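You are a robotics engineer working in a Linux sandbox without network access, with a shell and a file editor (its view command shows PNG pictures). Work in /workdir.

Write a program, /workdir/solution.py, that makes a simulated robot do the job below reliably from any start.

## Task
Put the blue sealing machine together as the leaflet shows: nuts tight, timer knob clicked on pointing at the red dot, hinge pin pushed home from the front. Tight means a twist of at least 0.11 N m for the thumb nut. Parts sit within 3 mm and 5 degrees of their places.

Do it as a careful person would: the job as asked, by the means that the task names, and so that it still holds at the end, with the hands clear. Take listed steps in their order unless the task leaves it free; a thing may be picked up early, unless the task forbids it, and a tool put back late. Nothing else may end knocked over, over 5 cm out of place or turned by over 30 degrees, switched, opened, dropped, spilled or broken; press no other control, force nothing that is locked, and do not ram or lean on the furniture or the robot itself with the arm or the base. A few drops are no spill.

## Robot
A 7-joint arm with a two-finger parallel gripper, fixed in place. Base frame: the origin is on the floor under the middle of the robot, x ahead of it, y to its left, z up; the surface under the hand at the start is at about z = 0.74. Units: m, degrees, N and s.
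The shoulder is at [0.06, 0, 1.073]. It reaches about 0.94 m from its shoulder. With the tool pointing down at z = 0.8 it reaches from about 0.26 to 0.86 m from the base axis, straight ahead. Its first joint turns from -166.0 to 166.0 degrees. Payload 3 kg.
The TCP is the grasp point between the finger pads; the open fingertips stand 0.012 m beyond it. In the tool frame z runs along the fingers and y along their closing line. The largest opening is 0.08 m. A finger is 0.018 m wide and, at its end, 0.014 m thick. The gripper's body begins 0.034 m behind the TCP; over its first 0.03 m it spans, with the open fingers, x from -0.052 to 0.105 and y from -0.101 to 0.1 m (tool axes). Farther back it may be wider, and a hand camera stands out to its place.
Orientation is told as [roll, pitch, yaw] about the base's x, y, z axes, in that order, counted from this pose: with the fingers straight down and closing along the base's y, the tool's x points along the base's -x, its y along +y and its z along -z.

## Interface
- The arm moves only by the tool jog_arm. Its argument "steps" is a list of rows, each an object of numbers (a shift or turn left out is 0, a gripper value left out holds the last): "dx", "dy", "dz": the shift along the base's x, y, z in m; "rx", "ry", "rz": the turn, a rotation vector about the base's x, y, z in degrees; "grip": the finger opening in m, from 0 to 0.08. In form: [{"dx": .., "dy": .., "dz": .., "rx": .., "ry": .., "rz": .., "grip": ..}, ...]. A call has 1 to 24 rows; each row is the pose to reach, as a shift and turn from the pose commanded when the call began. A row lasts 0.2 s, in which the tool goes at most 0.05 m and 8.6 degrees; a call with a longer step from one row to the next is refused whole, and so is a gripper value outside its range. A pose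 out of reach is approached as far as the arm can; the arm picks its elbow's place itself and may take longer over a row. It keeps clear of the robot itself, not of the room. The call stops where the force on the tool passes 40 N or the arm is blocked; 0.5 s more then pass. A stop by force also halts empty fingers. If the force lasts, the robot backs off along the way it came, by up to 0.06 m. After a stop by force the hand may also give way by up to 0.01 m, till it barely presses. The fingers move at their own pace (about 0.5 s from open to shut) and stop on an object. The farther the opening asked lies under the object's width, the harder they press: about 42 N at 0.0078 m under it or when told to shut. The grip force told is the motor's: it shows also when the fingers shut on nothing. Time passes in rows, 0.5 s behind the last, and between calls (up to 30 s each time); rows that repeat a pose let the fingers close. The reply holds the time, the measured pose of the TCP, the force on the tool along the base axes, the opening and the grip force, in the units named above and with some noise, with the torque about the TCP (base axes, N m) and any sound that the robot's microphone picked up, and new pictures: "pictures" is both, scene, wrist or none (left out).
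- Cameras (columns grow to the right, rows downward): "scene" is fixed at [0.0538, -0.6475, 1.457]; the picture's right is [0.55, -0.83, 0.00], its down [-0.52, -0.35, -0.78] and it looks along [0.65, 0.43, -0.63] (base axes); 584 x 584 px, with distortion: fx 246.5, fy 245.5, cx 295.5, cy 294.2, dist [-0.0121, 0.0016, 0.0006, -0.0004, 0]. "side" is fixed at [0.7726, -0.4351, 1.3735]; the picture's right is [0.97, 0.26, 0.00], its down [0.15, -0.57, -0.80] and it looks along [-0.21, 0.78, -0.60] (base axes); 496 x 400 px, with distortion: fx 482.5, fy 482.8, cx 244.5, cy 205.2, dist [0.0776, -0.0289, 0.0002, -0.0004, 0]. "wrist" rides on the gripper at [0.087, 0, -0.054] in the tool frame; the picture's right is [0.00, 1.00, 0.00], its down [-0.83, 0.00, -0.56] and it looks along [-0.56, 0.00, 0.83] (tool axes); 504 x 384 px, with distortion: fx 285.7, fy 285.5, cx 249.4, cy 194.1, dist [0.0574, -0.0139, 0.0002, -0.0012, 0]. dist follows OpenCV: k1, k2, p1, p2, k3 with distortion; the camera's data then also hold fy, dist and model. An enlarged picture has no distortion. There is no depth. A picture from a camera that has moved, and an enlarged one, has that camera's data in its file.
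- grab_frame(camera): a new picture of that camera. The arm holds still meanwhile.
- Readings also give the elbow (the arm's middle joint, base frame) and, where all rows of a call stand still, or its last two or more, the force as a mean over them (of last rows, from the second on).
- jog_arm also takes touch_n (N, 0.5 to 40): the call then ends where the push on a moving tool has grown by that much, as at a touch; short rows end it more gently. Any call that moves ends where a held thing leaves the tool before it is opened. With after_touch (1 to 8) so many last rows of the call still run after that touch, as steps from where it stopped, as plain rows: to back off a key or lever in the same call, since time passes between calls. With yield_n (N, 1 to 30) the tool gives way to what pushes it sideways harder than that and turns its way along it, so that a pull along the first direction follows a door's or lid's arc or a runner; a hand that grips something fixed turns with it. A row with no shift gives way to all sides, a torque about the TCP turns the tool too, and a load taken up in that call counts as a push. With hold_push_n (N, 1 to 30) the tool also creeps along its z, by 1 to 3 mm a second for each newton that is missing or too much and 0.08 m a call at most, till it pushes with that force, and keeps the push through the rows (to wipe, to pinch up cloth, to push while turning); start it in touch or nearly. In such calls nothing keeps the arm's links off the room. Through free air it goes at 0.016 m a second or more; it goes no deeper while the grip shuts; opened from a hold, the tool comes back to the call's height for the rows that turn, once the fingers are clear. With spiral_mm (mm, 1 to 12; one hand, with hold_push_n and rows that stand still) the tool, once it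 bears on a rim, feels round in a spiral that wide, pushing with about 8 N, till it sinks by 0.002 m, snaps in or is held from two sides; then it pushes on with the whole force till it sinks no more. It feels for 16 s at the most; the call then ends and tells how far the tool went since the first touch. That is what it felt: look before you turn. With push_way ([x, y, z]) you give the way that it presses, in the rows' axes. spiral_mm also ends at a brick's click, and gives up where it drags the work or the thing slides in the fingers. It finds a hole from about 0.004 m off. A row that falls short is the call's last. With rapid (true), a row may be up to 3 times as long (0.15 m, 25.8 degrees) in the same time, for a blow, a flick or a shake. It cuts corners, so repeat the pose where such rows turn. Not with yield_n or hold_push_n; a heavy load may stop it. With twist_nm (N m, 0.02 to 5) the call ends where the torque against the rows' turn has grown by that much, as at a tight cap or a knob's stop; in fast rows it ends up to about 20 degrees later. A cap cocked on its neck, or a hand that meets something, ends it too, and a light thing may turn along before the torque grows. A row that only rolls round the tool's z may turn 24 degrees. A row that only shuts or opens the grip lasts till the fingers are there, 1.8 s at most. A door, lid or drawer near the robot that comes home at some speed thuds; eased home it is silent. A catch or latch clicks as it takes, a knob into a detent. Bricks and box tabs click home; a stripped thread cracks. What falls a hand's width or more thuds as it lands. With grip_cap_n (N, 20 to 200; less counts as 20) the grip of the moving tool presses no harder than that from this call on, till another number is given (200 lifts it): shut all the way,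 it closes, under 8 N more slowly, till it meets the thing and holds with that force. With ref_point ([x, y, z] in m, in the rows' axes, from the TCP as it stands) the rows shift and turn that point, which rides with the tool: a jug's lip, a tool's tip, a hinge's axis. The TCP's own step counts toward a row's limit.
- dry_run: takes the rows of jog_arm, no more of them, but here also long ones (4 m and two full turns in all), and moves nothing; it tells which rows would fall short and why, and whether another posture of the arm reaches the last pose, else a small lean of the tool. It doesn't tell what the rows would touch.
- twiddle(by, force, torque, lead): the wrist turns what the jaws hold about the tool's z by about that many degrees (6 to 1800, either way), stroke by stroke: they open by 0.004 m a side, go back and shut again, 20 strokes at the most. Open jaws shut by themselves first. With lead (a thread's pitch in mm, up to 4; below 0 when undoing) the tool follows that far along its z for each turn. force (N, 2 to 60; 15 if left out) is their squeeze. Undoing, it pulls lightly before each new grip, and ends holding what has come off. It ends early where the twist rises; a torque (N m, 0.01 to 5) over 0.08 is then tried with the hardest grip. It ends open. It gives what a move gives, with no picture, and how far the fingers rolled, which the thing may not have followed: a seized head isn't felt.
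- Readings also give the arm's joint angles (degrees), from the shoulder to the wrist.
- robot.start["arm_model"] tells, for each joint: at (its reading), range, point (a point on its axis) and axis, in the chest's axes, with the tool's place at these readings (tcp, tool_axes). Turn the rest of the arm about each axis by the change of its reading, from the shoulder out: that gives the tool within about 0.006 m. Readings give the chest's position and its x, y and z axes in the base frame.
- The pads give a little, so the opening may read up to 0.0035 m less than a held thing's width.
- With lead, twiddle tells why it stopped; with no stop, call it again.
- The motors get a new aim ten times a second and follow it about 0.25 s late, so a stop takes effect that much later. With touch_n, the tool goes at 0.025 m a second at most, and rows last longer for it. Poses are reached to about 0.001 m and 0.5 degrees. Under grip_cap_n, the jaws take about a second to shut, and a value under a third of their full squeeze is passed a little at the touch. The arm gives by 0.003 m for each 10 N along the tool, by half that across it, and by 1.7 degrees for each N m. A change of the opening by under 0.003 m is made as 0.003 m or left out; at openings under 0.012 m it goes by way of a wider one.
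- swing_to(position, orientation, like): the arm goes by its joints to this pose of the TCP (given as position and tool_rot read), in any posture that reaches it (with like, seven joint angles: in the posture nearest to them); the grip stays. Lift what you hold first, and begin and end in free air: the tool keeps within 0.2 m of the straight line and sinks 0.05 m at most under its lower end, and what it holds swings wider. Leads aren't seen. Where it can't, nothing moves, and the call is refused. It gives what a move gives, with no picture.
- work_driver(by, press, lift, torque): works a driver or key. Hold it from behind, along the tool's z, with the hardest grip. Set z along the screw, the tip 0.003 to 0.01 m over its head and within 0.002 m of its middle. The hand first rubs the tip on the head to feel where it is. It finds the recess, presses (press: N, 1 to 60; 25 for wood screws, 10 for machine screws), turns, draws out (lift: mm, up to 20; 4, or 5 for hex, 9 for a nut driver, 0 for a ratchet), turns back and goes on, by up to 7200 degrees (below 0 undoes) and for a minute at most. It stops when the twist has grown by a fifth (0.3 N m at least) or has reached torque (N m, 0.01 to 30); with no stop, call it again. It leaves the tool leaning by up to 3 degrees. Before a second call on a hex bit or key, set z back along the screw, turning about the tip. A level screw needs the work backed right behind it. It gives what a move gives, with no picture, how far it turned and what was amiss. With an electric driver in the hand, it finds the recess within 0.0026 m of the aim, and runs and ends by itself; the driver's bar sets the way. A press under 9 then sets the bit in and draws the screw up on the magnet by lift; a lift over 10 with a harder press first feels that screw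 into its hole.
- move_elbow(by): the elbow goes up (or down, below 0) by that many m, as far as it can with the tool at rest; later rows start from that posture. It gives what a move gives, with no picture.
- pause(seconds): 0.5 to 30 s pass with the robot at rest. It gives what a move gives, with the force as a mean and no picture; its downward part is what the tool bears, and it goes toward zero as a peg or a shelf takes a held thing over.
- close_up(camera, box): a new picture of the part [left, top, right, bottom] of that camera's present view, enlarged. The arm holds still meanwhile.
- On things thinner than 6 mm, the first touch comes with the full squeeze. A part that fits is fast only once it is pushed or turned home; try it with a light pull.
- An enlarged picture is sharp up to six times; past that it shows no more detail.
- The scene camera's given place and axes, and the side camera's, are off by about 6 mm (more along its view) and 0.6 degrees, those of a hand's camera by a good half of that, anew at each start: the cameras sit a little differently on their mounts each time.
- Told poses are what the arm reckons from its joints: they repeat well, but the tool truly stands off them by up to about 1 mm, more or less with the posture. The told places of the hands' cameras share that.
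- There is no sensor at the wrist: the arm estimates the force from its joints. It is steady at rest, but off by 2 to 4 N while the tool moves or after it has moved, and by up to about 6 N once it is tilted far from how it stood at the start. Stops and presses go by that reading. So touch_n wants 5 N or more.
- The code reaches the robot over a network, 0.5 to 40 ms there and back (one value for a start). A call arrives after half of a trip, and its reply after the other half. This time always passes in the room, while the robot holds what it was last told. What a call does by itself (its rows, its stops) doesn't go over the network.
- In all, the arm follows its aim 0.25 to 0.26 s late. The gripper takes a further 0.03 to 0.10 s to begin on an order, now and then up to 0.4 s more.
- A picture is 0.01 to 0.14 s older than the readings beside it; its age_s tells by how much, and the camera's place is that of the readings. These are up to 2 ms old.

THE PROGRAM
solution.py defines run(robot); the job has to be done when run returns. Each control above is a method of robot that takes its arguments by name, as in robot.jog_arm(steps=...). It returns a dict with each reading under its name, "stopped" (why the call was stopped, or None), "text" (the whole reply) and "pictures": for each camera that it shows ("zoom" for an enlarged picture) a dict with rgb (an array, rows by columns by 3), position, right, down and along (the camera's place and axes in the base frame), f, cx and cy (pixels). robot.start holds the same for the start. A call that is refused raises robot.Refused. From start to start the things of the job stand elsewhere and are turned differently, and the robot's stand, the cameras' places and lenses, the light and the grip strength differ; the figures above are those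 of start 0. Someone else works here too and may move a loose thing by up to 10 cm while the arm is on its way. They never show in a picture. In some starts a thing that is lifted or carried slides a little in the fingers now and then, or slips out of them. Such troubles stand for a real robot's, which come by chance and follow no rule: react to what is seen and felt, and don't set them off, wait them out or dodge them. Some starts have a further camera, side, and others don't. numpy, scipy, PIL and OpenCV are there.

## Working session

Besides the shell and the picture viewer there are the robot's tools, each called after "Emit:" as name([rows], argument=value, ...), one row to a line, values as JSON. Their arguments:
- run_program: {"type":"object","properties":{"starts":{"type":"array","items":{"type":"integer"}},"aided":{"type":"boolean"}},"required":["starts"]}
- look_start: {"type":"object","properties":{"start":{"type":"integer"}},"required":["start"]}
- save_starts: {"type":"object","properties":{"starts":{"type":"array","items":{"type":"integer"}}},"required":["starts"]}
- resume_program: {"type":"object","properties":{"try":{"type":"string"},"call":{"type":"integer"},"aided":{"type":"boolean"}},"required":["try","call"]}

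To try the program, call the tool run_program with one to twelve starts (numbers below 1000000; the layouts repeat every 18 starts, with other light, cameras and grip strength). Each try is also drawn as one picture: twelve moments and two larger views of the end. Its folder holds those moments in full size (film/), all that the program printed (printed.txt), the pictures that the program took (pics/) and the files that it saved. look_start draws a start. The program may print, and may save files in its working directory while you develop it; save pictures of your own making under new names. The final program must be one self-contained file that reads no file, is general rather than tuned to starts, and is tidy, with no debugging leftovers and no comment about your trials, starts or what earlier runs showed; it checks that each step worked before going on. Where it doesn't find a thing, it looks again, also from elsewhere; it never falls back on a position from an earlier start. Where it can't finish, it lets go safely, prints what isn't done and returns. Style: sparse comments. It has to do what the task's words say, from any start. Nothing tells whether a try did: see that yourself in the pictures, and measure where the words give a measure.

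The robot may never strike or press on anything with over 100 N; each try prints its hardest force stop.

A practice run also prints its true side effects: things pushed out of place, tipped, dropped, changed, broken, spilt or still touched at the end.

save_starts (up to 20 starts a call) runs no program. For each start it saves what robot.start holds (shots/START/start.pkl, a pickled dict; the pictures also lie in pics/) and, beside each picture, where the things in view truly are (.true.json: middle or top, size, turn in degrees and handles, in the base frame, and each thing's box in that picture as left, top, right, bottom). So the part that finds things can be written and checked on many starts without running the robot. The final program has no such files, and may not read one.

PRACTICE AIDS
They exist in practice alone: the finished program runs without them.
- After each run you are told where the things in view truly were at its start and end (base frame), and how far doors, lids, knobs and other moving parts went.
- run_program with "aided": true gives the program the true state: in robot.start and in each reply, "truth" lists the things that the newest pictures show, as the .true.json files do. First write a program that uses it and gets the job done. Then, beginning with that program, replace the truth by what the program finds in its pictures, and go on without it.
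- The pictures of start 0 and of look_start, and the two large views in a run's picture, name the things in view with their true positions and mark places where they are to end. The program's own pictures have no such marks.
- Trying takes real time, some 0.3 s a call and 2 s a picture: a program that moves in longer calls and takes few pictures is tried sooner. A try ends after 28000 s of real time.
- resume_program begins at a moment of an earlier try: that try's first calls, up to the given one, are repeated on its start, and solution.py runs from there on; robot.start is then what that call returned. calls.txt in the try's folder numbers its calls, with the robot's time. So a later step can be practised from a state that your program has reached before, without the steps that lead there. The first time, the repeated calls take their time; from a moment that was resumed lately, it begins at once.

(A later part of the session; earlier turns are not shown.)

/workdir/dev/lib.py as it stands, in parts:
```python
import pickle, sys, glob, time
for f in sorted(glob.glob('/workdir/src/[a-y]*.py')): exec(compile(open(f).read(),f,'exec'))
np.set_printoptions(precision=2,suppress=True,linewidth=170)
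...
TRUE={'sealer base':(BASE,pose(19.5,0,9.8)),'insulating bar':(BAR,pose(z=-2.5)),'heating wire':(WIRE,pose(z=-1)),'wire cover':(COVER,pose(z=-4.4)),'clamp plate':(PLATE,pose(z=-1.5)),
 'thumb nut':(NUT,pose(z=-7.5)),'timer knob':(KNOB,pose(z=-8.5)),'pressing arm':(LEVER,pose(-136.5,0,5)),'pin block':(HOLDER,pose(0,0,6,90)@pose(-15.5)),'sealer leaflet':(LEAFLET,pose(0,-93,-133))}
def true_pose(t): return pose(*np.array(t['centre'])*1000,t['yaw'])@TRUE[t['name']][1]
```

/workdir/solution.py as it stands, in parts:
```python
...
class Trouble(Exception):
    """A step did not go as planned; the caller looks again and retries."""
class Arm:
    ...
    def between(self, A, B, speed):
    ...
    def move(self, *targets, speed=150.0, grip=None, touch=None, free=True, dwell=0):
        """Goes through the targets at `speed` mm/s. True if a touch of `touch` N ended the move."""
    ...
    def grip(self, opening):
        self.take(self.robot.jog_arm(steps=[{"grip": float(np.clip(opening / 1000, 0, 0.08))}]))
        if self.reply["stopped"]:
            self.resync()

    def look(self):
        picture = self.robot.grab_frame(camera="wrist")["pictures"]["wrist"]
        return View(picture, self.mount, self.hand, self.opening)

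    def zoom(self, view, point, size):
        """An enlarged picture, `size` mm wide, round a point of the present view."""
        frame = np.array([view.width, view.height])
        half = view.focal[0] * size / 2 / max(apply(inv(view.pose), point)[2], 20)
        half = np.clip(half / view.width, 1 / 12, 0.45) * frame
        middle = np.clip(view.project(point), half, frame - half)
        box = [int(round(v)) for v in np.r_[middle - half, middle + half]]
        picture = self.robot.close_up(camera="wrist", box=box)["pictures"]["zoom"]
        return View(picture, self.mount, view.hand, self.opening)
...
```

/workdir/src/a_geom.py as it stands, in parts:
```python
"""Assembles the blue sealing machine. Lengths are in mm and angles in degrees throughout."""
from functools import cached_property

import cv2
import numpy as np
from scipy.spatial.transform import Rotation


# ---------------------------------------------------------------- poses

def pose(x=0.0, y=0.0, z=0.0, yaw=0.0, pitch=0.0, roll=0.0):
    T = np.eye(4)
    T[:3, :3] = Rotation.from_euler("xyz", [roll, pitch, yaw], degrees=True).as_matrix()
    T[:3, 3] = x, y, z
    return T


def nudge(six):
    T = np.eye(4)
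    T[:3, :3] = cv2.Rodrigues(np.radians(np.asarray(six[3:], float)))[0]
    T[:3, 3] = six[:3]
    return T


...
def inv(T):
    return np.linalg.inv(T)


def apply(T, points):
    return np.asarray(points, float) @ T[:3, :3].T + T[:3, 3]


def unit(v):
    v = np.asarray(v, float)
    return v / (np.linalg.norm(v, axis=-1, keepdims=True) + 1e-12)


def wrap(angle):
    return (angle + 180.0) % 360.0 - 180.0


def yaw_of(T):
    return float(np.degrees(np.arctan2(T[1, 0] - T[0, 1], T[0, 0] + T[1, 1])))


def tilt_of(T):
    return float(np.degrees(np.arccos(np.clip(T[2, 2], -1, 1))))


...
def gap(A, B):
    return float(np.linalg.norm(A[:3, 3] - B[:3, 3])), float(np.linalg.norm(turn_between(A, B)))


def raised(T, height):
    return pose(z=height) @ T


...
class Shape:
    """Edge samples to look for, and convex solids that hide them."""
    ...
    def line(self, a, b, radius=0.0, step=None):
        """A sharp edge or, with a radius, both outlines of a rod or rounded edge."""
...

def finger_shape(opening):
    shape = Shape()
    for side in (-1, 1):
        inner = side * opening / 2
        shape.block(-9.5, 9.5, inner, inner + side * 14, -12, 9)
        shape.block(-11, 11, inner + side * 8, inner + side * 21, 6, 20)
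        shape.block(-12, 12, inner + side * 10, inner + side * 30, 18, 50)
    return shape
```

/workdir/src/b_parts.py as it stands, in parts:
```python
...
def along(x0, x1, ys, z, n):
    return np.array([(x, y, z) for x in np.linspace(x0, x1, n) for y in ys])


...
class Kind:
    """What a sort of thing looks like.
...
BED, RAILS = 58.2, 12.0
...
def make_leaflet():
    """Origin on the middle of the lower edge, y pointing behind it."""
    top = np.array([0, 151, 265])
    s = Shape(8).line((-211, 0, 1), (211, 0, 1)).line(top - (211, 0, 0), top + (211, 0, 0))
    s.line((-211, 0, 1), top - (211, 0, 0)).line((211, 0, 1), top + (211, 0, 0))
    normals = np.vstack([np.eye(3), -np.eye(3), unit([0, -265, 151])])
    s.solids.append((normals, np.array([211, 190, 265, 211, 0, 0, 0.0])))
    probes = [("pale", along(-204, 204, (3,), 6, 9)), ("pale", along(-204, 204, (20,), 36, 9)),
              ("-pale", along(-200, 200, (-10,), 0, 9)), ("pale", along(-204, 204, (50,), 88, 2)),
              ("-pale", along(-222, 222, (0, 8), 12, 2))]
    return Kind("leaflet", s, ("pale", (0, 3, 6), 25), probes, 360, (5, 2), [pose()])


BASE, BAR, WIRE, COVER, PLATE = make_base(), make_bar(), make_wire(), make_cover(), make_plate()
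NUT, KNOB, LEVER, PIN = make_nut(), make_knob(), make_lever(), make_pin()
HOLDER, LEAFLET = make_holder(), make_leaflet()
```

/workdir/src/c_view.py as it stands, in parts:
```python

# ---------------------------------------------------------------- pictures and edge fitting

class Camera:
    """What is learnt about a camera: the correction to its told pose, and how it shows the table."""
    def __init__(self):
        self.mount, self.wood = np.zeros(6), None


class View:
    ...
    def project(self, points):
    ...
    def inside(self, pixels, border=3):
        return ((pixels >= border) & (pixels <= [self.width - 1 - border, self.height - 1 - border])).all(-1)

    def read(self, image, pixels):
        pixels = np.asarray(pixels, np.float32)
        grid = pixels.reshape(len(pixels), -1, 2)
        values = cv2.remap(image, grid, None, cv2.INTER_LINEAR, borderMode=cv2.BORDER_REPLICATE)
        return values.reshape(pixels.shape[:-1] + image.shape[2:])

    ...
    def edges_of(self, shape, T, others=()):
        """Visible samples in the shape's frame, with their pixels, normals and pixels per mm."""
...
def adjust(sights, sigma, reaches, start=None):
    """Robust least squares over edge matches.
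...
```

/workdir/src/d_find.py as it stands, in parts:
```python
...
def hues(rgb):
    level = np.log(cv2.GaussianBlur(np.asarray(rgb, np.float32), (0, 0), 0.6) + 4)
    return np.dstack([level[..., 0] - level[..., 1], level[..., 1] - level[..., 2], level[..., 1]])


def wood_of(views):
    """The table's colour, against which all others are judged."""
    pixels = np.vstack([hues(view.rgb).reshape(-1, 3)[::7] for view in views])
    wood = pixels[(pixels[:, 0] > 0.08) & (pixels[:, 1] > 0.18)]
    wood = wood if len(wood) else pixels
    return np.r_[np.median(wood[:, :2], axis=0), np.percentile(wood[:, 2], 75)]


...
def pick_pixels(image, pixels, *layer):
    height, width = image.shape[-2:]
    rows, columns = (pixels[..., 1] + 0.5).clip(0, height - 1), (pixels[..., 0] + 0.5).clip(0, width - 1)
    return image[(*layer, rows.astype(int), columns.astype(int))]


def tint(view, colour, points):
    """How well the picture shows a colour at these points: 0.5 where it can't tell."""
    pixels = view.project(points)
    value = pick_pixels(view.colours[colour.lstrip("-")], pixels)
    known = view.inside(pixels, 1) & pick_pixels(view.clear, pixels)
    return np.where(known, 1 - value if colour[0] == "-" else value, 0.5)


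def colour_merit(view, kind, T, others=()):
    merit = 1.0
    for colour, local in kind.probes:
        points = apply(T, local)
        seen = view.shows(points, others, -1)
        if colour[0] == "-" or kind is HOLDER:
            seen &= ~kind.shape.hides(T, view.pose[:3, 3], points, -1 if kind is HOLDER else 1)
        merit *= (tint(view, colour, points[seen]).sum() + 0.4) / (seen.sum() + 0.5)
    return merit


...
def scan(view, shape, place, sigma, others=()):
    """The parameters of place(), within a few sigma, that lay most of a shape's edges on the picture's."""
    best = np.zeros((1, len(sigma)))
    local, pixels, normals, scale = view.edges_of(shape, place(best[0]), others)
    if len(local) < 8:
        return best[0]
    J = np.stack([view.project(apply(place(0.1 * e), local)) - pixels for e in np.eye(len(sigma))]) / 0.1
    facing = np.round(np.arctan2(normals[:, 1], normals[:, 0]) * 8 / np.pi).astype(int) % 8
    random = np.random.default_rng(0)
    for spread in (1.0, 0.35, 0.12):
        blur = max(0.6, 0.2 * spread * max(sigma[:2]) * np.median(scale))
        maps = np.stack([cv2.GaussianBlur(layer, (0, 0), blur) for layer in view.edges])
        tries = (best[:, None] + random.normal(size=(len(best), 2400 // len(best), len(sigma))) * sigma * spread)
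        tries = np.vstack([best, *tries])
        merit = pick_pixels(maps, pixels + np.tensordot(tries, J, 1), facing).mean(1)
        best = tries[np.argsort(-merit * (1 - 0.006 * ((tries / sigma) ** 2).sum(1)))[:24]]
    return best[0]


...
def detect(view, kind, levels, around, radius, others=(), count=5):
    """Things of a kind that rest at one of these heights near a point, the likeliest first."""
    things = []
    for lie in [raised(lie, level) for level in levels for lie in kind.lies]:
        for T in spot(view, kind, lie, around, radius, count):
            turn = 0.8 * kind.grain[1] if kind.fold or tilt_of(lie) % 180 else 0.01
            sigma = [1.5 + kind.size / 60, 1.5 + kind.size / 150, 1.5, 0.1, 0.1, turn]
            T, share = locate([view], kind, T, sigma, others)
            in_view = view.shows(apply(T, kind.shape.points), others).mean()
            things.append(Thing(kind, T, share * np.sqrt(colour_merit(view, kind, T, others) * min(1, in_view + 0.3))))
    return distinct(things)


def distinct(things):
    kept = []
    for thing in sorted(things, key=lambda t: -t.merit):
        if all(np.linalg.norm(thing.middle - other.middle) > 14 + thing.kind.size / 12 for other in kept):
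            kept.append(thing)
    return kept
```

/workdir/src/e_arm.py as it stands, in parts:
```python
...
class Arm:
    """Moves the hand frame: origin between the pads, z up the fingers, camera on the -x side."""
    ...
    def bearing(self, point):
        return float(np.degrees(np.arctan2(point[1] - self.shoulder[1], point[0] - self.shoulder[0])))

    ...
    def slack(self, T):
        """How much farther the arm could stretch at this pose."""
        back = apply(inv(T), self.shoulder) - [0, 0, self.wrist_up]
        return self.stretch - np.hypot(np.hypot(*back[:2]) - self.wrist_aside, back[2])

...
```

View /workdir/pics/m.png

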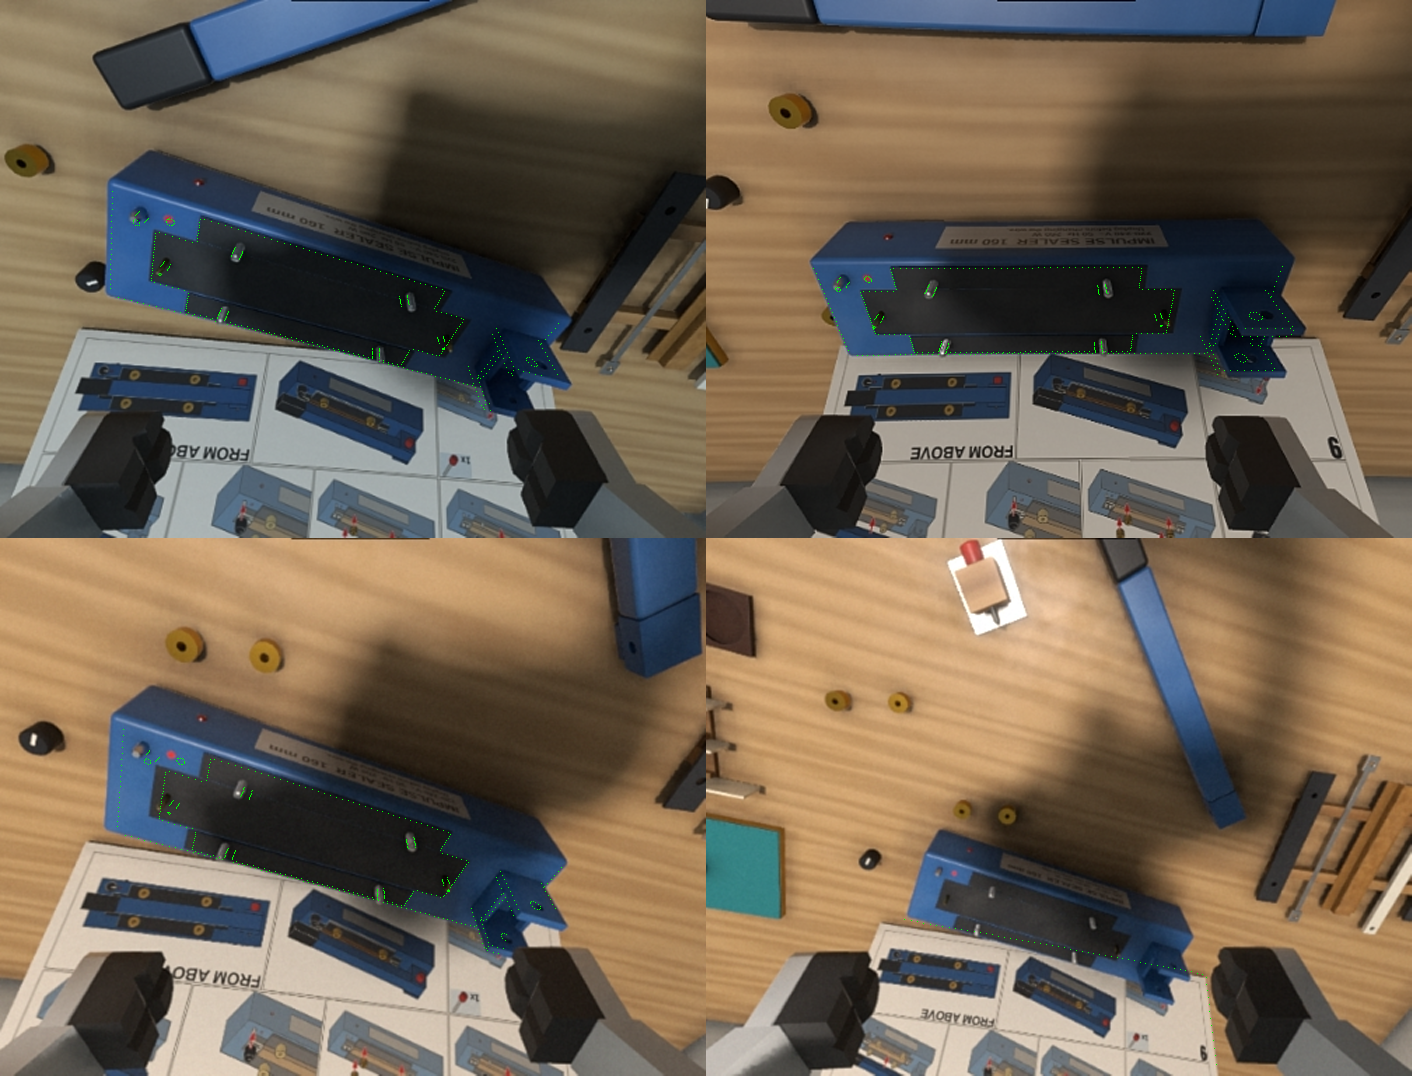

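```bash
cd /workdir && ls runs runs/007_start7 runs/00[1-3]* | head -40 | tr '\n' ' '; cat > /tmp/t.py <<'E'
exec(open('/workdir/dev/lib.py').read())
import json
from types import SimpleNamespace as NS
ALL={}
for s in range(18):
    st=pickle.load(open(f'shots/{s}/start.pkl','rb')); a=Arm(NS(start=st)); S={}
    for f in glob.glob(f'shots/{s}/pics/*.true.json'):
        d=json.load(open(f)); d=d if isinstance(d,list) else d.get('things',d)
        for t in d: S[(t['name'],*t['centre'])]=t
    for f in glob.glob('runs/007*/log.pkl'):
        if int(f[14:-8])%18==s:
            for t in pickle.load(open(f,'rb'))['things']: S[(t['name'],*t['centre'])]=t
    out=[]; ALL[s]=list(S.values())
    for t in S.values():
        if t['name'] not in TRUE or 'leaf' in t['name']: continue
        T=true_pose(t); P=np.array(t['centre'])*1000
        if 'base' in t['name']:
            out.insert(0,'base '+str([round(a.slack(T@pose(x,y,22))) for x,y in STUDS+[(111,-29),(-145,-30)]])); continue
        sl=a.slack(pose(*P)@pose(z=8))
        if sl<12: out.append(f"{t['name'].split()[-1]} r{np.hypot(P[0]-60,P[1]):.0f} sl{sl:.0f} rel{abs(wrap(2*(t['yaw']-a.bearing(P)))/2):.0f}")
    print(s,len([t for t in S.values() if t['name'] in TRUE]),'; '.join(out))
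pickle.dump(ALL,open('dev/layouts.pkl','wb'))
E
python /tmp/t.py
```

```text
runs: 002_start4 003_start4 004_start4 005_start3 006_start3 007_start19 007_start20 007_start23 007_start27 007_start28 007_start29 007_start31 007_start32 007_start34 007_start7  runs/002_start4: calls.txt film film.png pics printed.txt solution.py  runs/003_start4: calls.txt film film.png pics printed.txt solution.py  runs/007_start7: calls.txt film film.png log.pkl pics printed.txt 0 12 base [142, 129, 88, 187, 215, 76]; bar r813 sl-13 rel35; plate r838 sl-38 rel37
1 14 base [44, 87, 36, 95, 96, 72]; bar r804 sl-5 rel42; plate r835 sl-35 rel44
2 14 base [36, 54, 6, 86, 99, 22]; nut r842 sl-43 rel60; nut r819 sl-20 rel14; knob r796 sl3 rel6
3 12 base [344, 343, 391, 300, 268, 357]; plate r824 sl-23 rel57; nut r798 sl1 rel52; knob r832 sl-32 rel11
4 13 base [132, 167, 117, 183, 187, 144]; nut r809 sl-11 rel75; knob r851 sl-52 rel67
5 14 base [49, 49, 4, 97, 119, 4]; bar r814 sl-14 rel62; plate r852 sl-52 rel63
6 12 base [81, 127, 77, 132, 130, 115]; plate r821 sl-21 rel56
7 14 base [57, 100, 50, 108, 108, 86]; plate r788 sl11 rel38
8 13 base [24, 20, -24, 70, 94, -26]; bar r827 sl-27 rel44; cover r795 sl5 rel42; plate r857 sl-57 rel46
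9 14 base [120, 176, 125, 171, 164, 171]; plate r796 sl4 rel60
10 14 base [48, 59, 12, 97, 114, 22]; bar r800 sl-0 rel38; plate r827 sl-27 rel41
11 14 base [38, 92, 42, 88, 83, 88]; bar r808 sl-8 rel34; plate r833 sl-33 rel36; nut r802 sl-3 rel87
12 12 base [108, 137, 88, 158, 166, 111]; bar r829 sl-29 rel58; cover r790 sl10 rel56; plate r865 sl-65 rel59
13 20 base [142, 133, 181, 96, 68, 146]
14 14 base [78, 92, 45, 128, 143, 56]; bar r821 sl-21 rel33; cover r797 sl3 rel30; plate r846 sl-46 rel36
15 13 base [137, 134, 90, 184, 206, 87]; bar r819 sl-19 rel39; cover r791 sl8 rel37; plate r847 sl-47 rel42
16 14 base [29, 31, 78, -16, -47, 55]; bar r834 sl-34 rel51; cover r799 sl1 rel49; plate r868 sl-68 rel52
17 12 base [132, 140, 94, 180, 198, 100]
```

```bash
cd /workdir && python - <<'E'
def sub(p,*pairs):
    p='/workdir/src/'+p; s=open(p).read()
    for a,b in zip(pairs[::2],pairs[1::2]):
        assert a in s,a
        s=s.replace(a,b)
    open(p,'w').write(s)
sub('c_view.py',"self.mount, self.wood = np.zeros(6), None","self.mount, self.doubt, self.wood = np.zeros(6), 6.0, None")
sub('d_find.py',"""            sigma = [1.5 + kind.size / 60, 1.5 + kind.size / 150, 1.5, 0.1, 0.1, turn]
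""","""            doubt = view.camera.doubt
            sigma = [doubt + kind.size / 60, doubt + kind.size / 150, doubt, doubt / 12, doubt / 12, turn]
""","for spread in (1.0, 0.35, 0.12):","for spread in (1.0, 0.5, 0.25, 0.1):","2400 // len","3000 // len",
"""        merit *= (tint(view, colour, points[seen]).sum() + 0.4) / (seen.sum() + 0.5)
""","""        merit *= tint(view, colour, points[seen]).mean() if seen.any() else 0.8 if colour[0] == "-" else 0.25
""")
sub('b_parts.py',"""    probes = [("pale", along(-204, 204, (3,), 6, 9)), ("pale", along(-204, 204, (20,), 36, 9)),
              ("-pale", along(-200, 200, (-10,), 0, 9)), ("pale", along(-204, 204, (50,), 88, 2)),
              ("-pale", along(-222, 222, (0, 8), 12, 2))]
    return Kind("leaflet", s, ("pale", (0, 3, 6), 25), probes, 360, (5, 2), [pose()])""","""    probes = [("pale", along(-202, 202, (8, 14), 19, 2)), ("-grey", along(-224, 224, (0, 8), 10, 2)),
              ("-pale", along(-200, 200, (-14,), 0, 9)), ("pale", along(-200, 200, (143,), 251, 9)),
              ("pale", along(-200, 200, (60,), 105, 9))]
    return Kind("leaflet", s, ("pale", (0, 143, 251), None), probes, 360, (8, 3), [pose()])""")
sub('a_geom.py',"""def finger_shape(opening):""","""def finger_edges(opening):
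    shape = Shape(0.7)
    for side in (-1, 1):
        inner, pad, back = (side * (opening / 2 + y) for y in (1, 9.5, 14.2))
        shape.line((-9.4, inner, -8.26), (-9.4, pad + side, -8.26)).line((-9.4, pad, -8), (-9.4, pad, 5))
        shape.line((-9.4, back, -8), (-9.4, back + 0.2 * side, 5))
    return shape


def skin(x0, x1, y0, y1, z0, z1, step, margin):
    \"\"\"Points on a box, each with the room that it needs.\"\"\"
    axes = [np.linspace(a, b, int(abs(b - a) / step) + 2) for a, b in ((x0, x1), (y0, y1))]
    return np.array([(x, y, z, margin) for x in axes[0] for y in axes[1] for z in (z0, z1)])


@lru_cache
def hand_skin(opening):
    boxes = [skin(-22, 22, -102, 102, 34, 65, 12, 4), skin(-31, 31, -104, 104, 65, 100, 30, 4),
             skin(22, 52, -25, 25, 40, 100, 14, 4), skin(-116, -75, -14, 14, 46, 88, 14, 4),
             skin(-55, 55, -90, 55, 105, 260, 40, 4)]
    for side in (-1, 1):
        inner = side * opening / 2
        boxes += [skin(-9.6, 9.6, inner, inner + 14.3 * side, -TIP, 9, 3.5, 0.2),
                  skin(-11, 11, inner + 8 * side, inner + 26 * side, 11, 37, 7, 1)]
    return np.vstack(boxes)


def finger_shape(opening):""","""from functools import cached_property
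""","""from functools import cached_property, lru_cache
from itertools import product
""","""import Rotation

""","""import Rotation

TIP = 10.6  # how far the fingertips stand beyond the grasp point

""")
E
cat > dev/sub.py <<'E'
def sub(p,*pairs):
    p='/workdir/src/'+p; s=open(p).read()
    for a,b in zip(pairs[::2],pairs[1::2]):
        assert s.count(a)>=1,a
        s=s.replace(a,b)
    open(p,'w').write(s)
E
cat > src/f_bench.py <<'E'


# ---------------------------------------------------------------- the work place

class Bench:
    """Keeps track of where things are, and takes the hand safely among them."""

    CARRY = 135.0
    CLUTTER = 32.0

    def __init__(self, robot):
        self.arm = Arm(robot)
        self.table = 740.0
        self.things, self.base = [], None
        self.held, self.in_hand = None, None
        self.cells = np.dstack(np.meshgrid(*[np.arange(-1100, 1100, 5.0)] * 2))
        self.bare = np.zeros(self.cells.shape[:2], np.uint8)

    def all_of(self, kind):
        return [thing for thing in self.things if thing.kind is kind]

    def bodies(self, *but):
        held = [] if self.held in (None, *but) else [(self.held.kind.shape, self.arm.hand @ self.in_hand)]
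        return held + [thing.body for thing in self.things if thing not in (self.held, *but)]

    def note_bare_table(self, view):
        warm, yellow, light = np.moveaxis(hues(view.rgb) - np.float32(view.camera.wood), 2, 0)
        rough = cv2.morphologyEx(light, cv2.MORPH_GRADIENT, np.ones((3, 3))) > 0.3
        wood = (np.abs(cv2.blur(warm, (3, 3))) + np.abs(cv2.blur(yellow, (3, 3))) < 0.17) & ~rough & view.clear
        points = np.dstack([self.cells, np.full(self.bare.shape, self.table)])
        pixels = view.project(points)
        bare = pick_pixels(wood, pixels) & view.inside(pixels) & (np.linalg.norm(points - view.pose[:3, 3], axis=2) < 700)
        self.bare |= cv2.erode(cv2.medianBlur(np.uint8(bare), 3), np.ones((5, 5)))

    def is_bare(self, points):
        return pick_pixels(self.bare, (points[..., :2] - self.cells[0, 0]) / 5) > 0

    def room(self, T, cloud, but=()):
        """The least clearance of a cloud of points, carried at T, from the table and all on it."""
        points, need = apply(T, cloud[:, :3]), cloud[:, 3]
        floor = self.table + self.CLUTTER * ((need > 3) & ~self.is_bare(points))
        least = (points[:, 2] - floor - need).min()
        for thing in self.things:
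            near = np.linalg.norm(points - thing.middle, axis=1) < 0.7 * thing.kind.size + 30
            if thing in (self.held, *but) or not near.any():
                continue
            local = apply(inv(thing.pose), points[near])
            for normals, offsets in thing.kind.shape.solids:
                upper = normals @ thing.pose[2, :3] > -0.3
                least = min(least, ((local @ normals[upper].T - offsets[upper]).max(1) - need[near]).min())
        return least

    def within_reach(self, T, slack=8):
        return self.arm.slack(T) > slack and -100 < self.arm.twist(T) < 190 and self.radius(T) > 260

    def radius(self, T):
        return float(np.linalg.norm(T[:2, 3] - self.arm.shoulder[:2]))

    def drawn_in(self, T, by):
        return pose(*(by * unit(self.arm.shoulder[:2] - T[:2, 3]))) @ T

    def cloud(self):
        cloud = hand_skin(round(self.arm.opening))
        if self.held is None:
            return cloud
        points = apply(self.in_hand, self.held.kind.shape.points[::3])
        return np.vstack([cloud, np.c_[points, np.full(len(points), 3.0)]])

    def aloft(self, T):
        """The pose above T, drawn in if need be, in which the hand clears everything but the leaflet."""
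        lowest = apply(T, self.cloud()[:, :3])[:, 2].min()
        T = raised(T, max(0.0, self.table + self.CARRY - 15 - lowest))
        while self.arm.slack(T) < 6:
            T = self.drawn_in(T, 2)
        return T

    def travel(self, T, grip=None):
        """Rises, goes over to T round the leaflet and comes down to it."""
        arm, cloud = self.arm, self.cloud()
        up, over = self.aloft(arm.goal), self.aloft(T)
        for inward in (0, 50, 100, 170, 250):
            way = [up] + [self.drawn_in(P, min(inward, self.radius(P) - 330)) for P in (up, over) if inward] + [over]
            poses = [P for A, B in zip(way, way[1:]) for P in arm.between(A, B, 100)]
            if min(self.room(P, cloud) for P in poses) > min(3, self.room(up, cloud), self.room(over, cloud)) - 2:
                break
        way = [B for A, B in zip([arm.goal] + way, way + [T]) if max(gap(A, B)) > 0.01]
        arm.move(*way or [T], speed=170, grip=grip, dwell=1)

    # ------------------------------------------------------------ looking

    def lookout(self, bearing, pitch=10, radius=540):
        T = pose(*self.arm.shoulder[:2], self.table + 340, bearing) @ pose(radius, pitch=pitch)
        self.travel(T, grip=None if self.held else 80)
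        return self.arm.look()

    def viewpoint(self, point, height, yaw):
        """A free pose near the one that shows a point from this height, the camera facing along yaw."""
        T = pose(point[0], point[1], point[2] + height, yaw) @ pose(87 - 0.5 * (height + 54))
        T[2, 3] = max(T[2, 3], self.table + self.CARRY)
        while self.radius(T) > 300 and (self.arm.slack(T) < 15 or self.room(T, hand_skin(80)) < 5):
            T = self.drawn_in(T, 8)
        return T

    def sighted(self, views, kind, levels, least, radius=420):
        things = []
        for view in views:
            eye = view.pose
            ahead = eye[:3, 3] + eye[:3, 2] * min((self.table - eye[2, 3]) / eye[2, 2], 560)
            others = self.bodies(*self.all_of(kind))
            things += detect(view, kind, [self.table + level for level in levels], ahead, radius, others, 7)
        return [thing for thing in distinct(things) if thing.merit > least]

    def blue_bearing(self):
        view = View(self.arm.robot.start["pictures"]["scene"], Camera())
        points = np.c_[self.cells.reshape(-1, 2), np.full(self.bare.size, self.table + 40)]
        points = points[(np.abs(np.hypot(*points[:, :2].T) - 650) < 300) & (points[:, 0] > 0)]
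        points = points[tint(view, "blue", points) > 0.8]
        return float(np.median([self.arm.bearing(p) for p in points])) if len(points) > 30 else 0.0

    def find_base(self):
        first = self.blue_bearing()
        for turn in (0, 15, -15, 40, -40, 65, -65):
            view = self.lookout(np.clip(first + turn, -100, 100))
            self.arm.camera.wood = wood_of([view])
            found = self.sighted([view], BASE, [0], 0.36)
            if found:
                return found[0]
        raise Trouble("the base is nowhere to be seen")

    def calibrate(self):
        """Learns how the camera sits on the hand from the base, seen from several sides, and the fingers."""
        arm, base, camera, views = self.arm, self.base, self.arm.camera, []
        for twist, height in ((170, 150), (85, 110), (0, 100), (-80, 150)):
            self.travel(self.viewpoint(base.middle, height, arm.bearing(base.middle) + twist))
            views.append(arm.look())
        fits = [locate([view], BASE, base.pose, [6, 6, 4, 0.6, 0.6, 0.8]) for view in views]
        good = [(view, T) for view, (T, share) in zip(views, fits) if share > 0.5]
        if len(good) < 2:
            raise Trouble("the base can't be measured")
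        sigma, first = np.array([4, 4, 7, 0.5, 0.5, 0.5, 10, 10, 1.5, 0.08, 0.08, 2]), pose(*base.pose[:2, 3], self.table + BED, yaw_of(base.pose))
        marks = [view.edges_of(BASE.shape, T)[:2] for view, T in good]

        def sights(x):
            camera.mount, base.pose = x[:6], first @ nudge(x[6:])
            return [(view, *base.body, ()) for view, _ in good]

        def misses(x):
            return np.concatenate([x / sigma] + [(view.project(apply(T, local)) - pixels).ravel() / 4
                                                 for (view, _, T, _), (local, pixels) in zip(sights(x), marks)])

        sights(adjust(sights, sigma, (1.5, 1.0, 0.7), least_squares(misses, 0 * sigma).x)[0])
        camera.doubt = 1.5
        close = [arm.zoom(views[-1], apply(arm.hand, [-9, side * (arm.opening / 2 + 7), 0]), 45) for side in (-1, 1)]
        for view in views + close:
            view.fingers = []
        edges, hands = finger_edges(arm.opening), [view.hand @ pose(*-arm.pads) for view in views + close]
        offset, share, _ = adjust(lambda x: [(view, edges, T @ pose(*x), ()) for view, T in zip(views + close, hands)],
                                  [1.5] * 3, (2.2, 1.5, 1.0, 0.5, 0.3))
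        arm.pads = offset if share > 0.4 else arm.pads
        note('calib',camera.mount,offset,share,[round(f[1],2) for f in fits],base.pose[:3,3],yaw_of(base.pose),tilt_of(base.pose))

    def survey(self):
        self.things = []
        self.base = self.find_base()
        self.things.append(self.base)
        bearing = self.arm.bearing(self.base.middle)
        views = [self.lookout(bearing + turn, -28, 470) for turn in (0, -30)]
        self.things += self.sighted(views, LEAFLET, [0], 0.3, 330)[:2]
        views = [self.lookout(bearing + turn) for turn in (-25, 0, 25)]
        self.arm.camera.wood = wood_of(views)
        self.calibrate()
        for view in views:
            self.note_bare_table(view)
        for kind, level, number in ((LEVER, 0, 1), (HOLDER, 0, 1), (PLATE, RAILS, 2), (BAR, RAILS, 1),
                                    (COVER, RAILS, 1), (WIRE, RAILS, 1), (NUT, 0, 4), (KNOB, 0, 1)):
            self.things += self.sighted(views, kind, [level], 0.35)[:number]
E
sed -i 's/^from scipy.spatial.transform import Rotation/from scipy.optimize import least_squares\n&/' src/a_geom.py
cat > dev/wrap.py <<'E'

# ======== dev wrapper
import time, pickle, traceback, os
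np.set_printoptions(precision=2, suppress=True, linewidth=200)
_LOG = open('log.txt', 'w'); _N = [0, 0.0]; _FITS = []; _T0 = time.time(); _TRUTH = {}
def _fmt(a):
    if isinstance(a, np.ndarray) and a.shape == (4, 4):
        return '<%.1f %.1f %.1f|r%.1f p%.1f y%.1f>' % (*a[:3, 3], *Rotation.from_matrix(a[:3, :3]).as_euler('xyz', degrees=True))
    return '%.2f' % a if isinstance(a, (float, np.floating)) else str(a)
def note(*a):
    print(f'[{_N[0]} t{_N[1]:.0f}]', *map(_fmt, a), file=_LOG, flush=True)
class _Robot:
    def __init__(s, r): s._r = r; s.start = r.start; s.Refused = r.Refused; s._f = open('replies.txt', 'w')
    def __getattr__(s, n):
        def call(**k):
            _N[0] += 1; r = getattr(s._r, n)(**k); _N[1] = r.get('t', _N[1])
            for t in r.get('truth') or []: _TRUTH[t['name']] = t
            if n not in ('close_up', 'grab_frame'):
                print(_N[0], n, {a: b for a, b in k.items() if a != 'steps'}, len(k.get('steps', [])), ' | '.join(l for l in r['text'].split('\n') if not l.startswith(('chest', 'elbow'))), file=s._f, flush=True)
            return r
        return call
def shot(name, views, items):
    ims = []
    for v in views:
        im = (255 * (v.rgb[:, :, ::-1] / 255.) ** 0.7).astype(np.uint8).copy()
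        for it in items:
            for p in v.edges_of(*it)[1]: im[int(round(p[1])), int(round(p[0]))] = (0, 255, 0); im[int(round(p[1])), int(round(p[0])) + 1] = (0, 255, 0)
        cv2.putText(im, f'{_N[0]} {name}', (4, 14), 0, .5, (255, 255, 255)); ims.append(im)
    cv2.imwrite(f'v{_N[0]:04d}_{name.split()[0]}.jpg', np.hstack(ims), [1, 88])
_locate = locate
def locate(views, kind, T, sigma, others=(), pivot=None):
    import sys
    R, share = _locate(views, kind, T, sigma, others, pivot)
    who = sys._getframe(1).f_code.co_name
    if who not in ('detect', '<listcomp>', 'calibrate'):
        note('  ', who, kind.name.split()[-1], R, 'moved', inv(T) @ R, share)
        shot(f'{kind.name.split()[-1]} {share:.2f}', views, [(kind.shape, R, others)])
    return R, share
_run = run
def run(robot):
    try: _run(_Robot(robot))
    except Exception: note(traceback.format_exc()); print(traceback.format_exc()[-600:])
    note('end', time.time() - _T0, time.process_time())
E
cat > dev/exp1.py <<'E'
def run(robot):
    b = Bench(robot); a = b.arm; b.survey()
    for t in b.things: note(t.kind.name, t.pose, t.merit)
    def grab(th, w, protr, off=0):
        G = min((th.pose @ pose(0, 0, 0, f) @ pose(off, 0, TIP - protr) for f in (0, 180)), key=lambda T: abs(a.twist(T) - 20))
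        G = pose(*G[:3, 3], yaw_of(G))
        b.travel(raised(G, 115), grip=w + 10); v1 = a.look()
        th.pose, s = locate([v1], th.kind, th.pose, [4, 3, 1.5, .1, .1, 1.5], b.bodies(th))
        a.move(raised(G, 45), dwell=1); v2 = a.look()
        th.pose, s = locate([v2, v1], th.kind, th.pose, [1, 1, 1.5, .1, .1, .5], b.bodies(th))
        G = min((th.pose @ pose(0, 0, 0, f) @ pose(off, 0, TIP - protr) for f in (0, 180)), key=lambda T: abs(a.twist(T) - 20))
        G = pose(*G[:3, 3], yaw_of(G))
        a.move(raised(G, 8), speed=80); t = a.move(G, speed=15, touch=6, dwell=1)
        a.grip(0); H = inv(a.hand) @ th.pose; note(th.kind.name, protr, 'touch', t, 'err', inv(G) @ a.hand, a.opening, a.reply['finger_force'])
        a.move(raised(a.goal, 6), speed=30, dwell=2); v = a.look()
        R, s = locate([v, a.zoom(v, apply(a.hand, [-10, 0, -9]), 50)], th.kind, a.hand @ H, [2, 1, 3, 2, 2, 1], b.bodies(th), a.hand); note(' open', a.opening, inv(a.hand) @ R)
        a.move(raised(a.goal, -5.5), speed=30); a.grip(w + 10)
    P = min(b.all_of(PLATE), key=lambda t: b.radius(t.pose))
    for p in (6, 3, 1, -1): grab(P, 24, p, -20)
    for p in (6, 3, 1.5, 0): grab(b.all_of(WIRE)[0], 5, p, -20)
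E
cat > dev/mk.sh <<'E'
#!/bin/bash
cd /workdir; cat src/*.py $1 dev/wrap.py > solution.py; python -m py_compile solution.py
E
chmod +x dev/mk.sh; dev/mk.sh dev/exp1.py
```

```text
(no output)
```

Emit:
run_program(starts=[28,29,3], aided=true)

```text
start 28: the program ran to its end; ended at 59 s after 33 calls; force stops 0; side effects: spare clamp1 is still touched; picture: runs/008_start28/film.png
truly, at the start (base frame, m): sealer base middle [0.794, 0.184, 0.788], turned -97.0 degrees; insulating bar middle [0.642, 0.549, 0.754], turned 5.0 degrees; heating wire middle [0.65, 0.458, 0.753], turned 5.0 degrees; wire cover middle [0.646, 0.503, 0.756], turned 5.0 degrees; clamp plate middle [0.638, 0.592, 0.753], turned 5.0 degrees; clamp plate middle [0.654, 0.418, 0.753], turned 5.0 degrees; pressing arm middle [0.531, 0.234, 0.755], turned -138.0 degrees; hinge pin middle [0.495, 0.053, 0.767], turned -57.0 degrees; thumb nut middle [0.698, 0.11, 0.747], turned 67.0 degrees; thumb nut middle [0.62, -0.066, 0.747], turned 64.0 degrees; thumb nut middle [0.704, 0.063, 0.747], turned 94.0 degrees; thumb nut middle [0.608, -0.011, 0.747], turned 76.0 degrees; timer knob middle [0.79, -0.028, 0.748], turned -17.0 degrees; tartlet insert middle [0.575, -0.216, 0.751], turned -91.0 degrees; short divider middle [0.65, -0.216, 0.759], turned -90.0 degrees; short divider middle [0.69, -0.216, 0.759], turned -90.0 degrees
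truly, at the end (base frame, m): sealer base middle [0.794, 0.184, 0.788], turned -97.0 degrees; insulating bar middle [0.642, 0.549, 0.754], turned 5.0 degrees; heating wire middle [0.65, 0.458, 0.753], turned 5.0 degrees; wire cover middle [0.646, 0.503, 0.756], turned 5.0 degrees; clamp plate middle [0.638, 0.592, 0.753], turned 5.0 degrees; clamp plate middle [0.654, 0.416, 0.759], turned 6.0 degrees; pressing arm middle [0.531, 0.234, 0.755], turned -138.0 degrees; hinge pin middle [0.495, 0.053, 0.767], turned -57.0 degrees; thumb nut middle [0.698, 0.11, 0.747], turned 67.0 degrees; thumb nut middle [0.62, -0.066, 0.747], turned 64.0 degrees; thumb nut middle [0.704, 0.063, 0.747], turned 94.0 degrees; thumb nut middle [0.608, -0.011, 0.747], turned 76.0 degrees; timer knob middle [0.79, -0.028, 0.748], turned -17.0 degrees; parts rest middle [0.646, 0.504, 0.746], turned -85.0 degrees; pin block middle [0.495, 0.053, 0.761], turned -57.0 degrees; sealer leaflet middle [0.971, 0.201, 0.873], turned -89.0 degrees
:04d}_{name.split()[0]}.jpg', np.hstack(ims), [1, 88])
                                                       ~~~~~~~~~^^^^^
    return _nx.concatenate(arrs, 1, dtype=dtype, casting=casting)
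           ~~~~~~~~~~~~~~~^^^^^^^^^^^^^^^^^^^^^^^^^^^^^^^^^^^^^^^
ValueError: all the input array dimensions except for the concatenation axis must match exactly, but along dimension 0, the array at index 0 has size 384 and the array at index 1 has size 383

start 29: the program ran to its end; ended at 57 s after 33 calls; force stops 0; side effects: spare clamp1 is still touched; picture: runs/008_start29/film.png
truly, at the start (base frame, m): sealer base middle [0.798, -0.021, 0.788], turned -91.0 degrees; insulating bar middle [0.782, 0.363, 0.754], turned -7.0 degrees; heating wire middle [0.771, 0.273, 0.753], turned -7.0 degrees; wire cover middle [0.776, 0.318, 0.756], turned -7.0 degrees; clamp plate middle [0.787, 0.406, 0.753], turned -7.0 degrees; clamp plate middle [0.766, 0.232, 0.753], turned -7.0 degrees; pressing arm middle [0.624, -0.034, 0.755], turned -92.0 degrees; hinge pin middle [0.504, -0.139, 0.767], turned -83.0 degrees; thumb nut middle [0.678, -0.176, 0.747], turned 74.0 degrees; thumb nut middle [0.66, -0.274, 0.747], turned 88.0 degrees; thumb nut middle [0.836, -0.201, 0.747], turned 78.0 degrees; thumb nut middle [0.711, -0.304, 0.747], turned 125.0 degrees; timer knob middle [0.73, -0.246, 0.748], turned 150.0 degrees; pin block middle [0.504, -0.14, 0.761], turned -83.0 degrees
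truly, at the end (base frame, m): sealer base middle [0.798, -0.021, 0.788], turned -91.0 degrees; insulating bar middle [0.782, 0.363, 0.754], turned -7.0 degrees; heating wire middle [0.771, 0.273, 0.753], turned -7.0 degrees; wire cover middle [0.776, 0.318, 0.756], turned -7.0 degrees; clamp plate middle [0.787, 0.406, 0.753], turned -7.0 degrees; clamp plate middle [0.766, 0.231, 0.76], turned -7.0 degrees; pressing arm middle [0.624, -0.034, 0.755], turned -92.0 degrees; hinge pin middle [0.504, -0.139, 0.767], turned -83.0 degrees; thumb nut middle [0.678, -0.176, 0.747], turned 74.0 degrees; thumb nut middle [0.66, -0.274, 0.747], turned 88.0 degrees; thumb nut middle [0.836, -0.201, 0.747], turned 78.0 degrees; thumb nut middle [0.711, -0.304, 0.747], turned 125.0 degrees; timer knob middle [0.73, -0.246, 0.748], turned 150.0 degrees; parts rest middle [0.777, 0.319, 0.746], turned -97.0 degrees; sealer leaflet middle [0.972, -0.003, 0.873], turned -90.0 degrees; pin block middle [0.504, -0.14, 0.761], turned -83.0 degrees
:04d}_{name.split()[0]}.jpg', np.hstack(ims), [1, 88])
                                                       ~~~~~~~~~^^^^^
    return _nx.concatenate(arrs, 1, dtype=dtype, casting=casting)
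           ~~~~~~~~~~~~~~~^^^^^^^^^^^^^^^^^^^^^^^^^^^^^^^^^^^^^^^
ValueError: all the input array dimensions except for the concatenation axis must match exactly, but along dimension 0, the array at index 0 has size 384 and the array at index 1 has size 383

start 3: the program ran to its end; ended at 60 s after 35 calls; force stops 0; side effects: spare clamp1 is still touched; picture: runs/008_start3/film.png
truly, at the start (base frame, m): sealer base middle [0.491, 0.127, 0.788], turned 84.0 degrees; insulating bar middle [0.652, 0.52, 0.754], turned -14.0 degrees; heating wire middle [0.629, 0.431, 0.753], turned -14.0 degrees; wire cover middle [0.64, 0.475, 0.756], turned -14.0 degrees; clamp plate middle [0.663, 0.561, 0.753], turned -14.0 degrees; clamp plate middle [0.619, 0.392, 0.753], turned -14.0 degrees; pressing arm middle [0.753, 0.168, 0.755], turned -111.0 degrees; hinge pin middle [0.615, 0.004, 0.767], turned -72.0 degrees; thumb nut middle [0.654, 0.08, 0.747], turned 65.0 degrees; thumb nut middle [0.687, -0.069, 0.747], turned 78.0 degrees; thumb nut middle [0.737, -0.012, 0.747], turned 21.0 degrees; thumb nut middle [0.855, -0.072, 0.747], turned 123.0 degrees; timer knob middle [0.891, -0.029, 0.748], turned -171.0 degrees; parts rest middle [0.641, 0.476, 0.746], turned -104.0 degrees
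truly, at the end (base frame, m): sealer base middle [0.491, 0.127, 0.788], turned 84.0 degrees; insulating bar middle [0.652, 0.52, 0.754], turned -14.0 degrees; heating wire middle [0.629, 0.431, 0.753], turned -14.0 degrees; wire cover middle [0.64, 0.475, 0.756], turned -14.0 degrees; clamp plate middle [0.663, 0.561, 0.753], turned -14.0 degrees; clamp plate middle [0.618, 0.39, 0.76], turned -15.0 degrees; pressing arm middle [0.753, 0.168, 0.755], turned -111.0 degrees; hinge pin middle [0.615, 0.004, 0.767], turned -72.0 degrees; thumb nut middle [0.654, 0.08, 0.747], turned 65.0 degrees; thumb nut middle [0.687, -0.069, 0.747], turned 78.0 degrees; thumb nut middle [0.737, -0.012, 0.747], turned 21.0 degrees; thumb nut middle [0.855, -0.072, 0.747], turned 123.0 degrees; timer knob middle [0.891, -0.029, 0.748], turned -171.0 degrees; parts rest middle [0.641, 0.476, 0.746], turned -104.0 degrees; pin block middle [0.616, 0.004, 0.761], turned -72.0 degrees; sealer leaflet middle [0.975, 0.225, 0.873], turned -88.0 degrees
:04d}_{name.split()[0]}.jpg', np.hstack(ims), [1, 88])
                                                       ~~~~~~~~~^^^^^
    return _nx.concatenate(arrs, 1, dtype=dtype, casting=casting)
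           ~~~~~~~~~~~~~~~^^^^^^^^^^^^^^^^^^^^^^^^^^^^^^^^^^^^^^^
ValueError: all the input array dimensions except for the concatenation axis must match exactly, but along dimension 0, the array at index 0 has size 384 and the array at index 1 has size 383
```

```bash
cd /workdir && cat runs/008_start28/log.txt | grep -v '^ ' | cut -c1-200; grep -h -A0 'calib\|leaf\|grab\|touch' runs/008_start{29,3}/log.txt | grep -v '^ '; sed -i 's/ims.append(im)$/ims.append(cv2.resize(im, (504, 384)))/' dev/wrap.py; tail -4 runs/008_start28/replies.txt | cut -c1-420
```

```text
[23 t35] calib [ 1.86 -1.87  7.87 -0.05  0.38  0.3 ] [ 2.15  0.22 -1.27] 0.41 [0.95, 0.9, 0.93, 0.97] [792.61 163.58 798.67] -96.95 0.04
[23 t35] base <792.6 163.6 798.7|r0.0 p-0.0 y-97.0> 0.53
[23 t35] leaflet <893.1 193.2 743.9|r-0.0 p-0.1 y-86.0> 0.51
[23 t35] leaflet <958.2 164.7 736.8|r-0.0 p0.2 y-79.3> 0.30
[23 t35] pressing arm <634.2 326.5 760.2|r0.0 p-0.0 y-137.6> 0.63
[23 t35] pin block <483.6 43.9 766.6|r-0.0 p0.0 y32.9> 0.42
[23 t35] clamp plate <654.8 417.1 752.2|r0.0 p-0.0 y5.1> 0.99
[23 t35] clamp plate <639.2 591.5 752.5|r-0.0 p0.0 y5.0> 0.77
[23 t35] insulating bar <643.5 548.7 752.3|r0.0 p0.0 y5.2> 0.76
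[23 t35] wire cover <656.2 504.3 752.5|r0.0 p0.0 y5.4> 0.55
[23 t35] heating wire <651.2 458.1 752.2|r0.0 p0.0 y5.4> 0.78
[23 t35] thumb nut <699.4 109.0 740.5|r-0.0 p-0.0 y0.0> 0.97
[23 t35] thumb nut <609.5 -11.4 740.2|r-0.0 p0.0 y0.0> 0.97
[23 t35] thumb nut <706.2 62.3 740.3|r0.0 p0.0 y0.0> 0.95
[23 t35] thumb nut <622.5 -66.6 740.1|r0.0 p0.0 y0.0> 0.84
[25 t52]    grab plate <654.5 417.6 752.0|r0.0 p-0.0 y5.2> moved <-0.2 0.5 -0.2|r0.0 p-0.0 y0.1> 0.96
[27 t54]    grab plate <654.7 417.5 752.0|r-0.0 p-0.0 y5.1> moved <0.1 -0.1 -0.0|r-0.0 p-0.0 y-0.0> 0.91
[30 t58] clamp plate 6 touch False err <-0.0 -0.1 0.3|r0.1 p0.1 y-0.0> 22.70 43.90
[33 t59]    grab plate <654.7 415.8 757.5|r0.0 p0.0 y5.5> moved <-0.1 -1.4 0.3|r0.1 p0.0 y0.4> 0.97
[33 t59] Traceback (most recent call last):
ValueError: all the input array dimensions except for the concatenation axis must match exactly, but along dimension 0, the array at index 0 has size 384 and the array at index 1 has size 383

[33 t59] end 82.03 18.12
[23 t34] calib [ 3.68 -2.82  5.15  0.33 -0.51  0.32] [ 1.21  0.9  -0.59] 0.41 [0.94, 0.91, 0.94, 0.98] [798.43 -41.59 798.71] -91.43 0.06
--
[23 t34] leaflet <876.6 -1.0 748.4|r0.0 p-0.0 y-91.4> 0.96
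[23 t34] leaflet <871.6 -722.9 751.1|r0.2 p0.2 y-88.5> 0.68
--
[25 t51]    grab plate <767.6 231.6 752.3|r-0.0 p0.0 y172.4> moved <0.1 -3.1 0.1|r-0.0 p0.0 y0.1> 0.96
[27 t52]    grab plate <767.7 231.6 752.1|r-0.0 p0.0 y172.4> moved <-0.1 0.0 -0.2|r0.0 p-0.0 y-0.0> 0.95
[30 t56] clamp plate 6 touch False err <-0.1 0.1 -0.2|r0.0 p0.0 y0.2> 22.80 39.70
[33 t57]    grab plate <767.4 230.6 758.2|r-0.2 p-0.1 y172.7> moved <-0.3 0.9 0.0|r-0.2 p0.0 y0.3> 0.96
--
--
--
[25 t37] calib [-0.22 -1.66  0.64  0.3   0.12  0.06] [-0.59  0.21  0.45] 0.35 [0.9, 0.95, 0.89, 0.91] [490.92 145.94 798.32] 83.94 0.08
--
[25 t37] leaflet <882.9 220.7 744.0|r-0.1 p0.1 y-86.9> 0.96
[25 t37] leaflet <973.8 -182.2 742.4|r0.0 p-0.1 y-116.1> 0.30
--
[27 t54]    grab plate <616.8 390.9 751.8|r-0.0 p-0.0 y165.8> moved <0.0 -1.3 -0.1|r0.0 p-0.0 y0.2> 0.95
[29 t55]    grab plate <617.2 391.1 751.8|r-0.0 p-0.0 y165.8> moved <-0.3 -0.4 0.0|r-0.0 p-0.0 y-0.0> 0.89
[32 t59] clamp plate 6 touch False err <0.3 -0.2 -0.0|r0.1 p-0.1 y0.1> 22.70 40.60
[35 t60]    grab plate <616.8 389.4 758.3|r-0.0 p-0.2 y165.9> moved <-0.4 1.6 0.2|r0.0 p-0.2 y0.1> 0.99
--
--
28 jog_arm {} 3 t: 55.4 | position: [0.6327, 0.415, 0.7657] | tool_rot: [0.0, 0.1, 5.0] | wrist_force: [-0.1, -0.2, 0.3] | torque: [-0.01, -0.13, 0.04] | grip_width: 0.0338 | finger_force: 0.2 | joint angles: [40.3, 52.4, -5.2, 85.5, 6.3, 42.5, 27.4] | joints allow a turn about the tool's z of: [110.0, -260.0]
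29 jog_arm {'touch_n': 6} 4 t: 56.7 | position: [0.6326, 0.4152, 0.758] | tool_rot: [0.0, 0.1, 5.1] | wrist_force: [-0.1, 1.3, 0.2] | torque: [-0.12, -0.01, 0.1] | grip_width: 0.0338 | finger_force: 0.2 | joint angles: [40.2, 53.3, -5.1, 85.1, 6.3, 42.0, 27.4] | joints allow a turn about the tool's z of: [110.0, -260.0]
30 jog_arm {} 1 t: 57.7 | position: [0.6326, 0.4152, 0.7581] | tool_rot: [0.1, 0.1, 5.1] | wrist_force: [0.1, 1.3, 0.2] | mean force: [-0.01, 1.4, 0.12] | torque: [-0.11, -0.01, 0.09] | grip_width: 0.0227 | finger_force: 43.9 | joint angles: [40.2, 53.3, -5.2, 85.1, 6.3, 41.9, 27.4] | joints allow a turn about the tool's z of: [110.0, -260.0]
31 jog_arm {} 3 t: 58.8 | position: [0.6326, 0.4149, 0.7634] | tool_rot: [0.0, 0.1, 5.1] | wrist_force: [-0.1, 0.1, -0.8] | mean force: [-0.03, 0.08, -0.77] | torque: [0.05, -0.04, -0.09] | grip_width: 0.0227 | finger_force: 43.8 | joint angles: [40.2, 52.6, -5.2, 85.4, 6.2, 42.3, 27.4] | joints allow a turn about the tool's z of: [110.0, -260.0]
```

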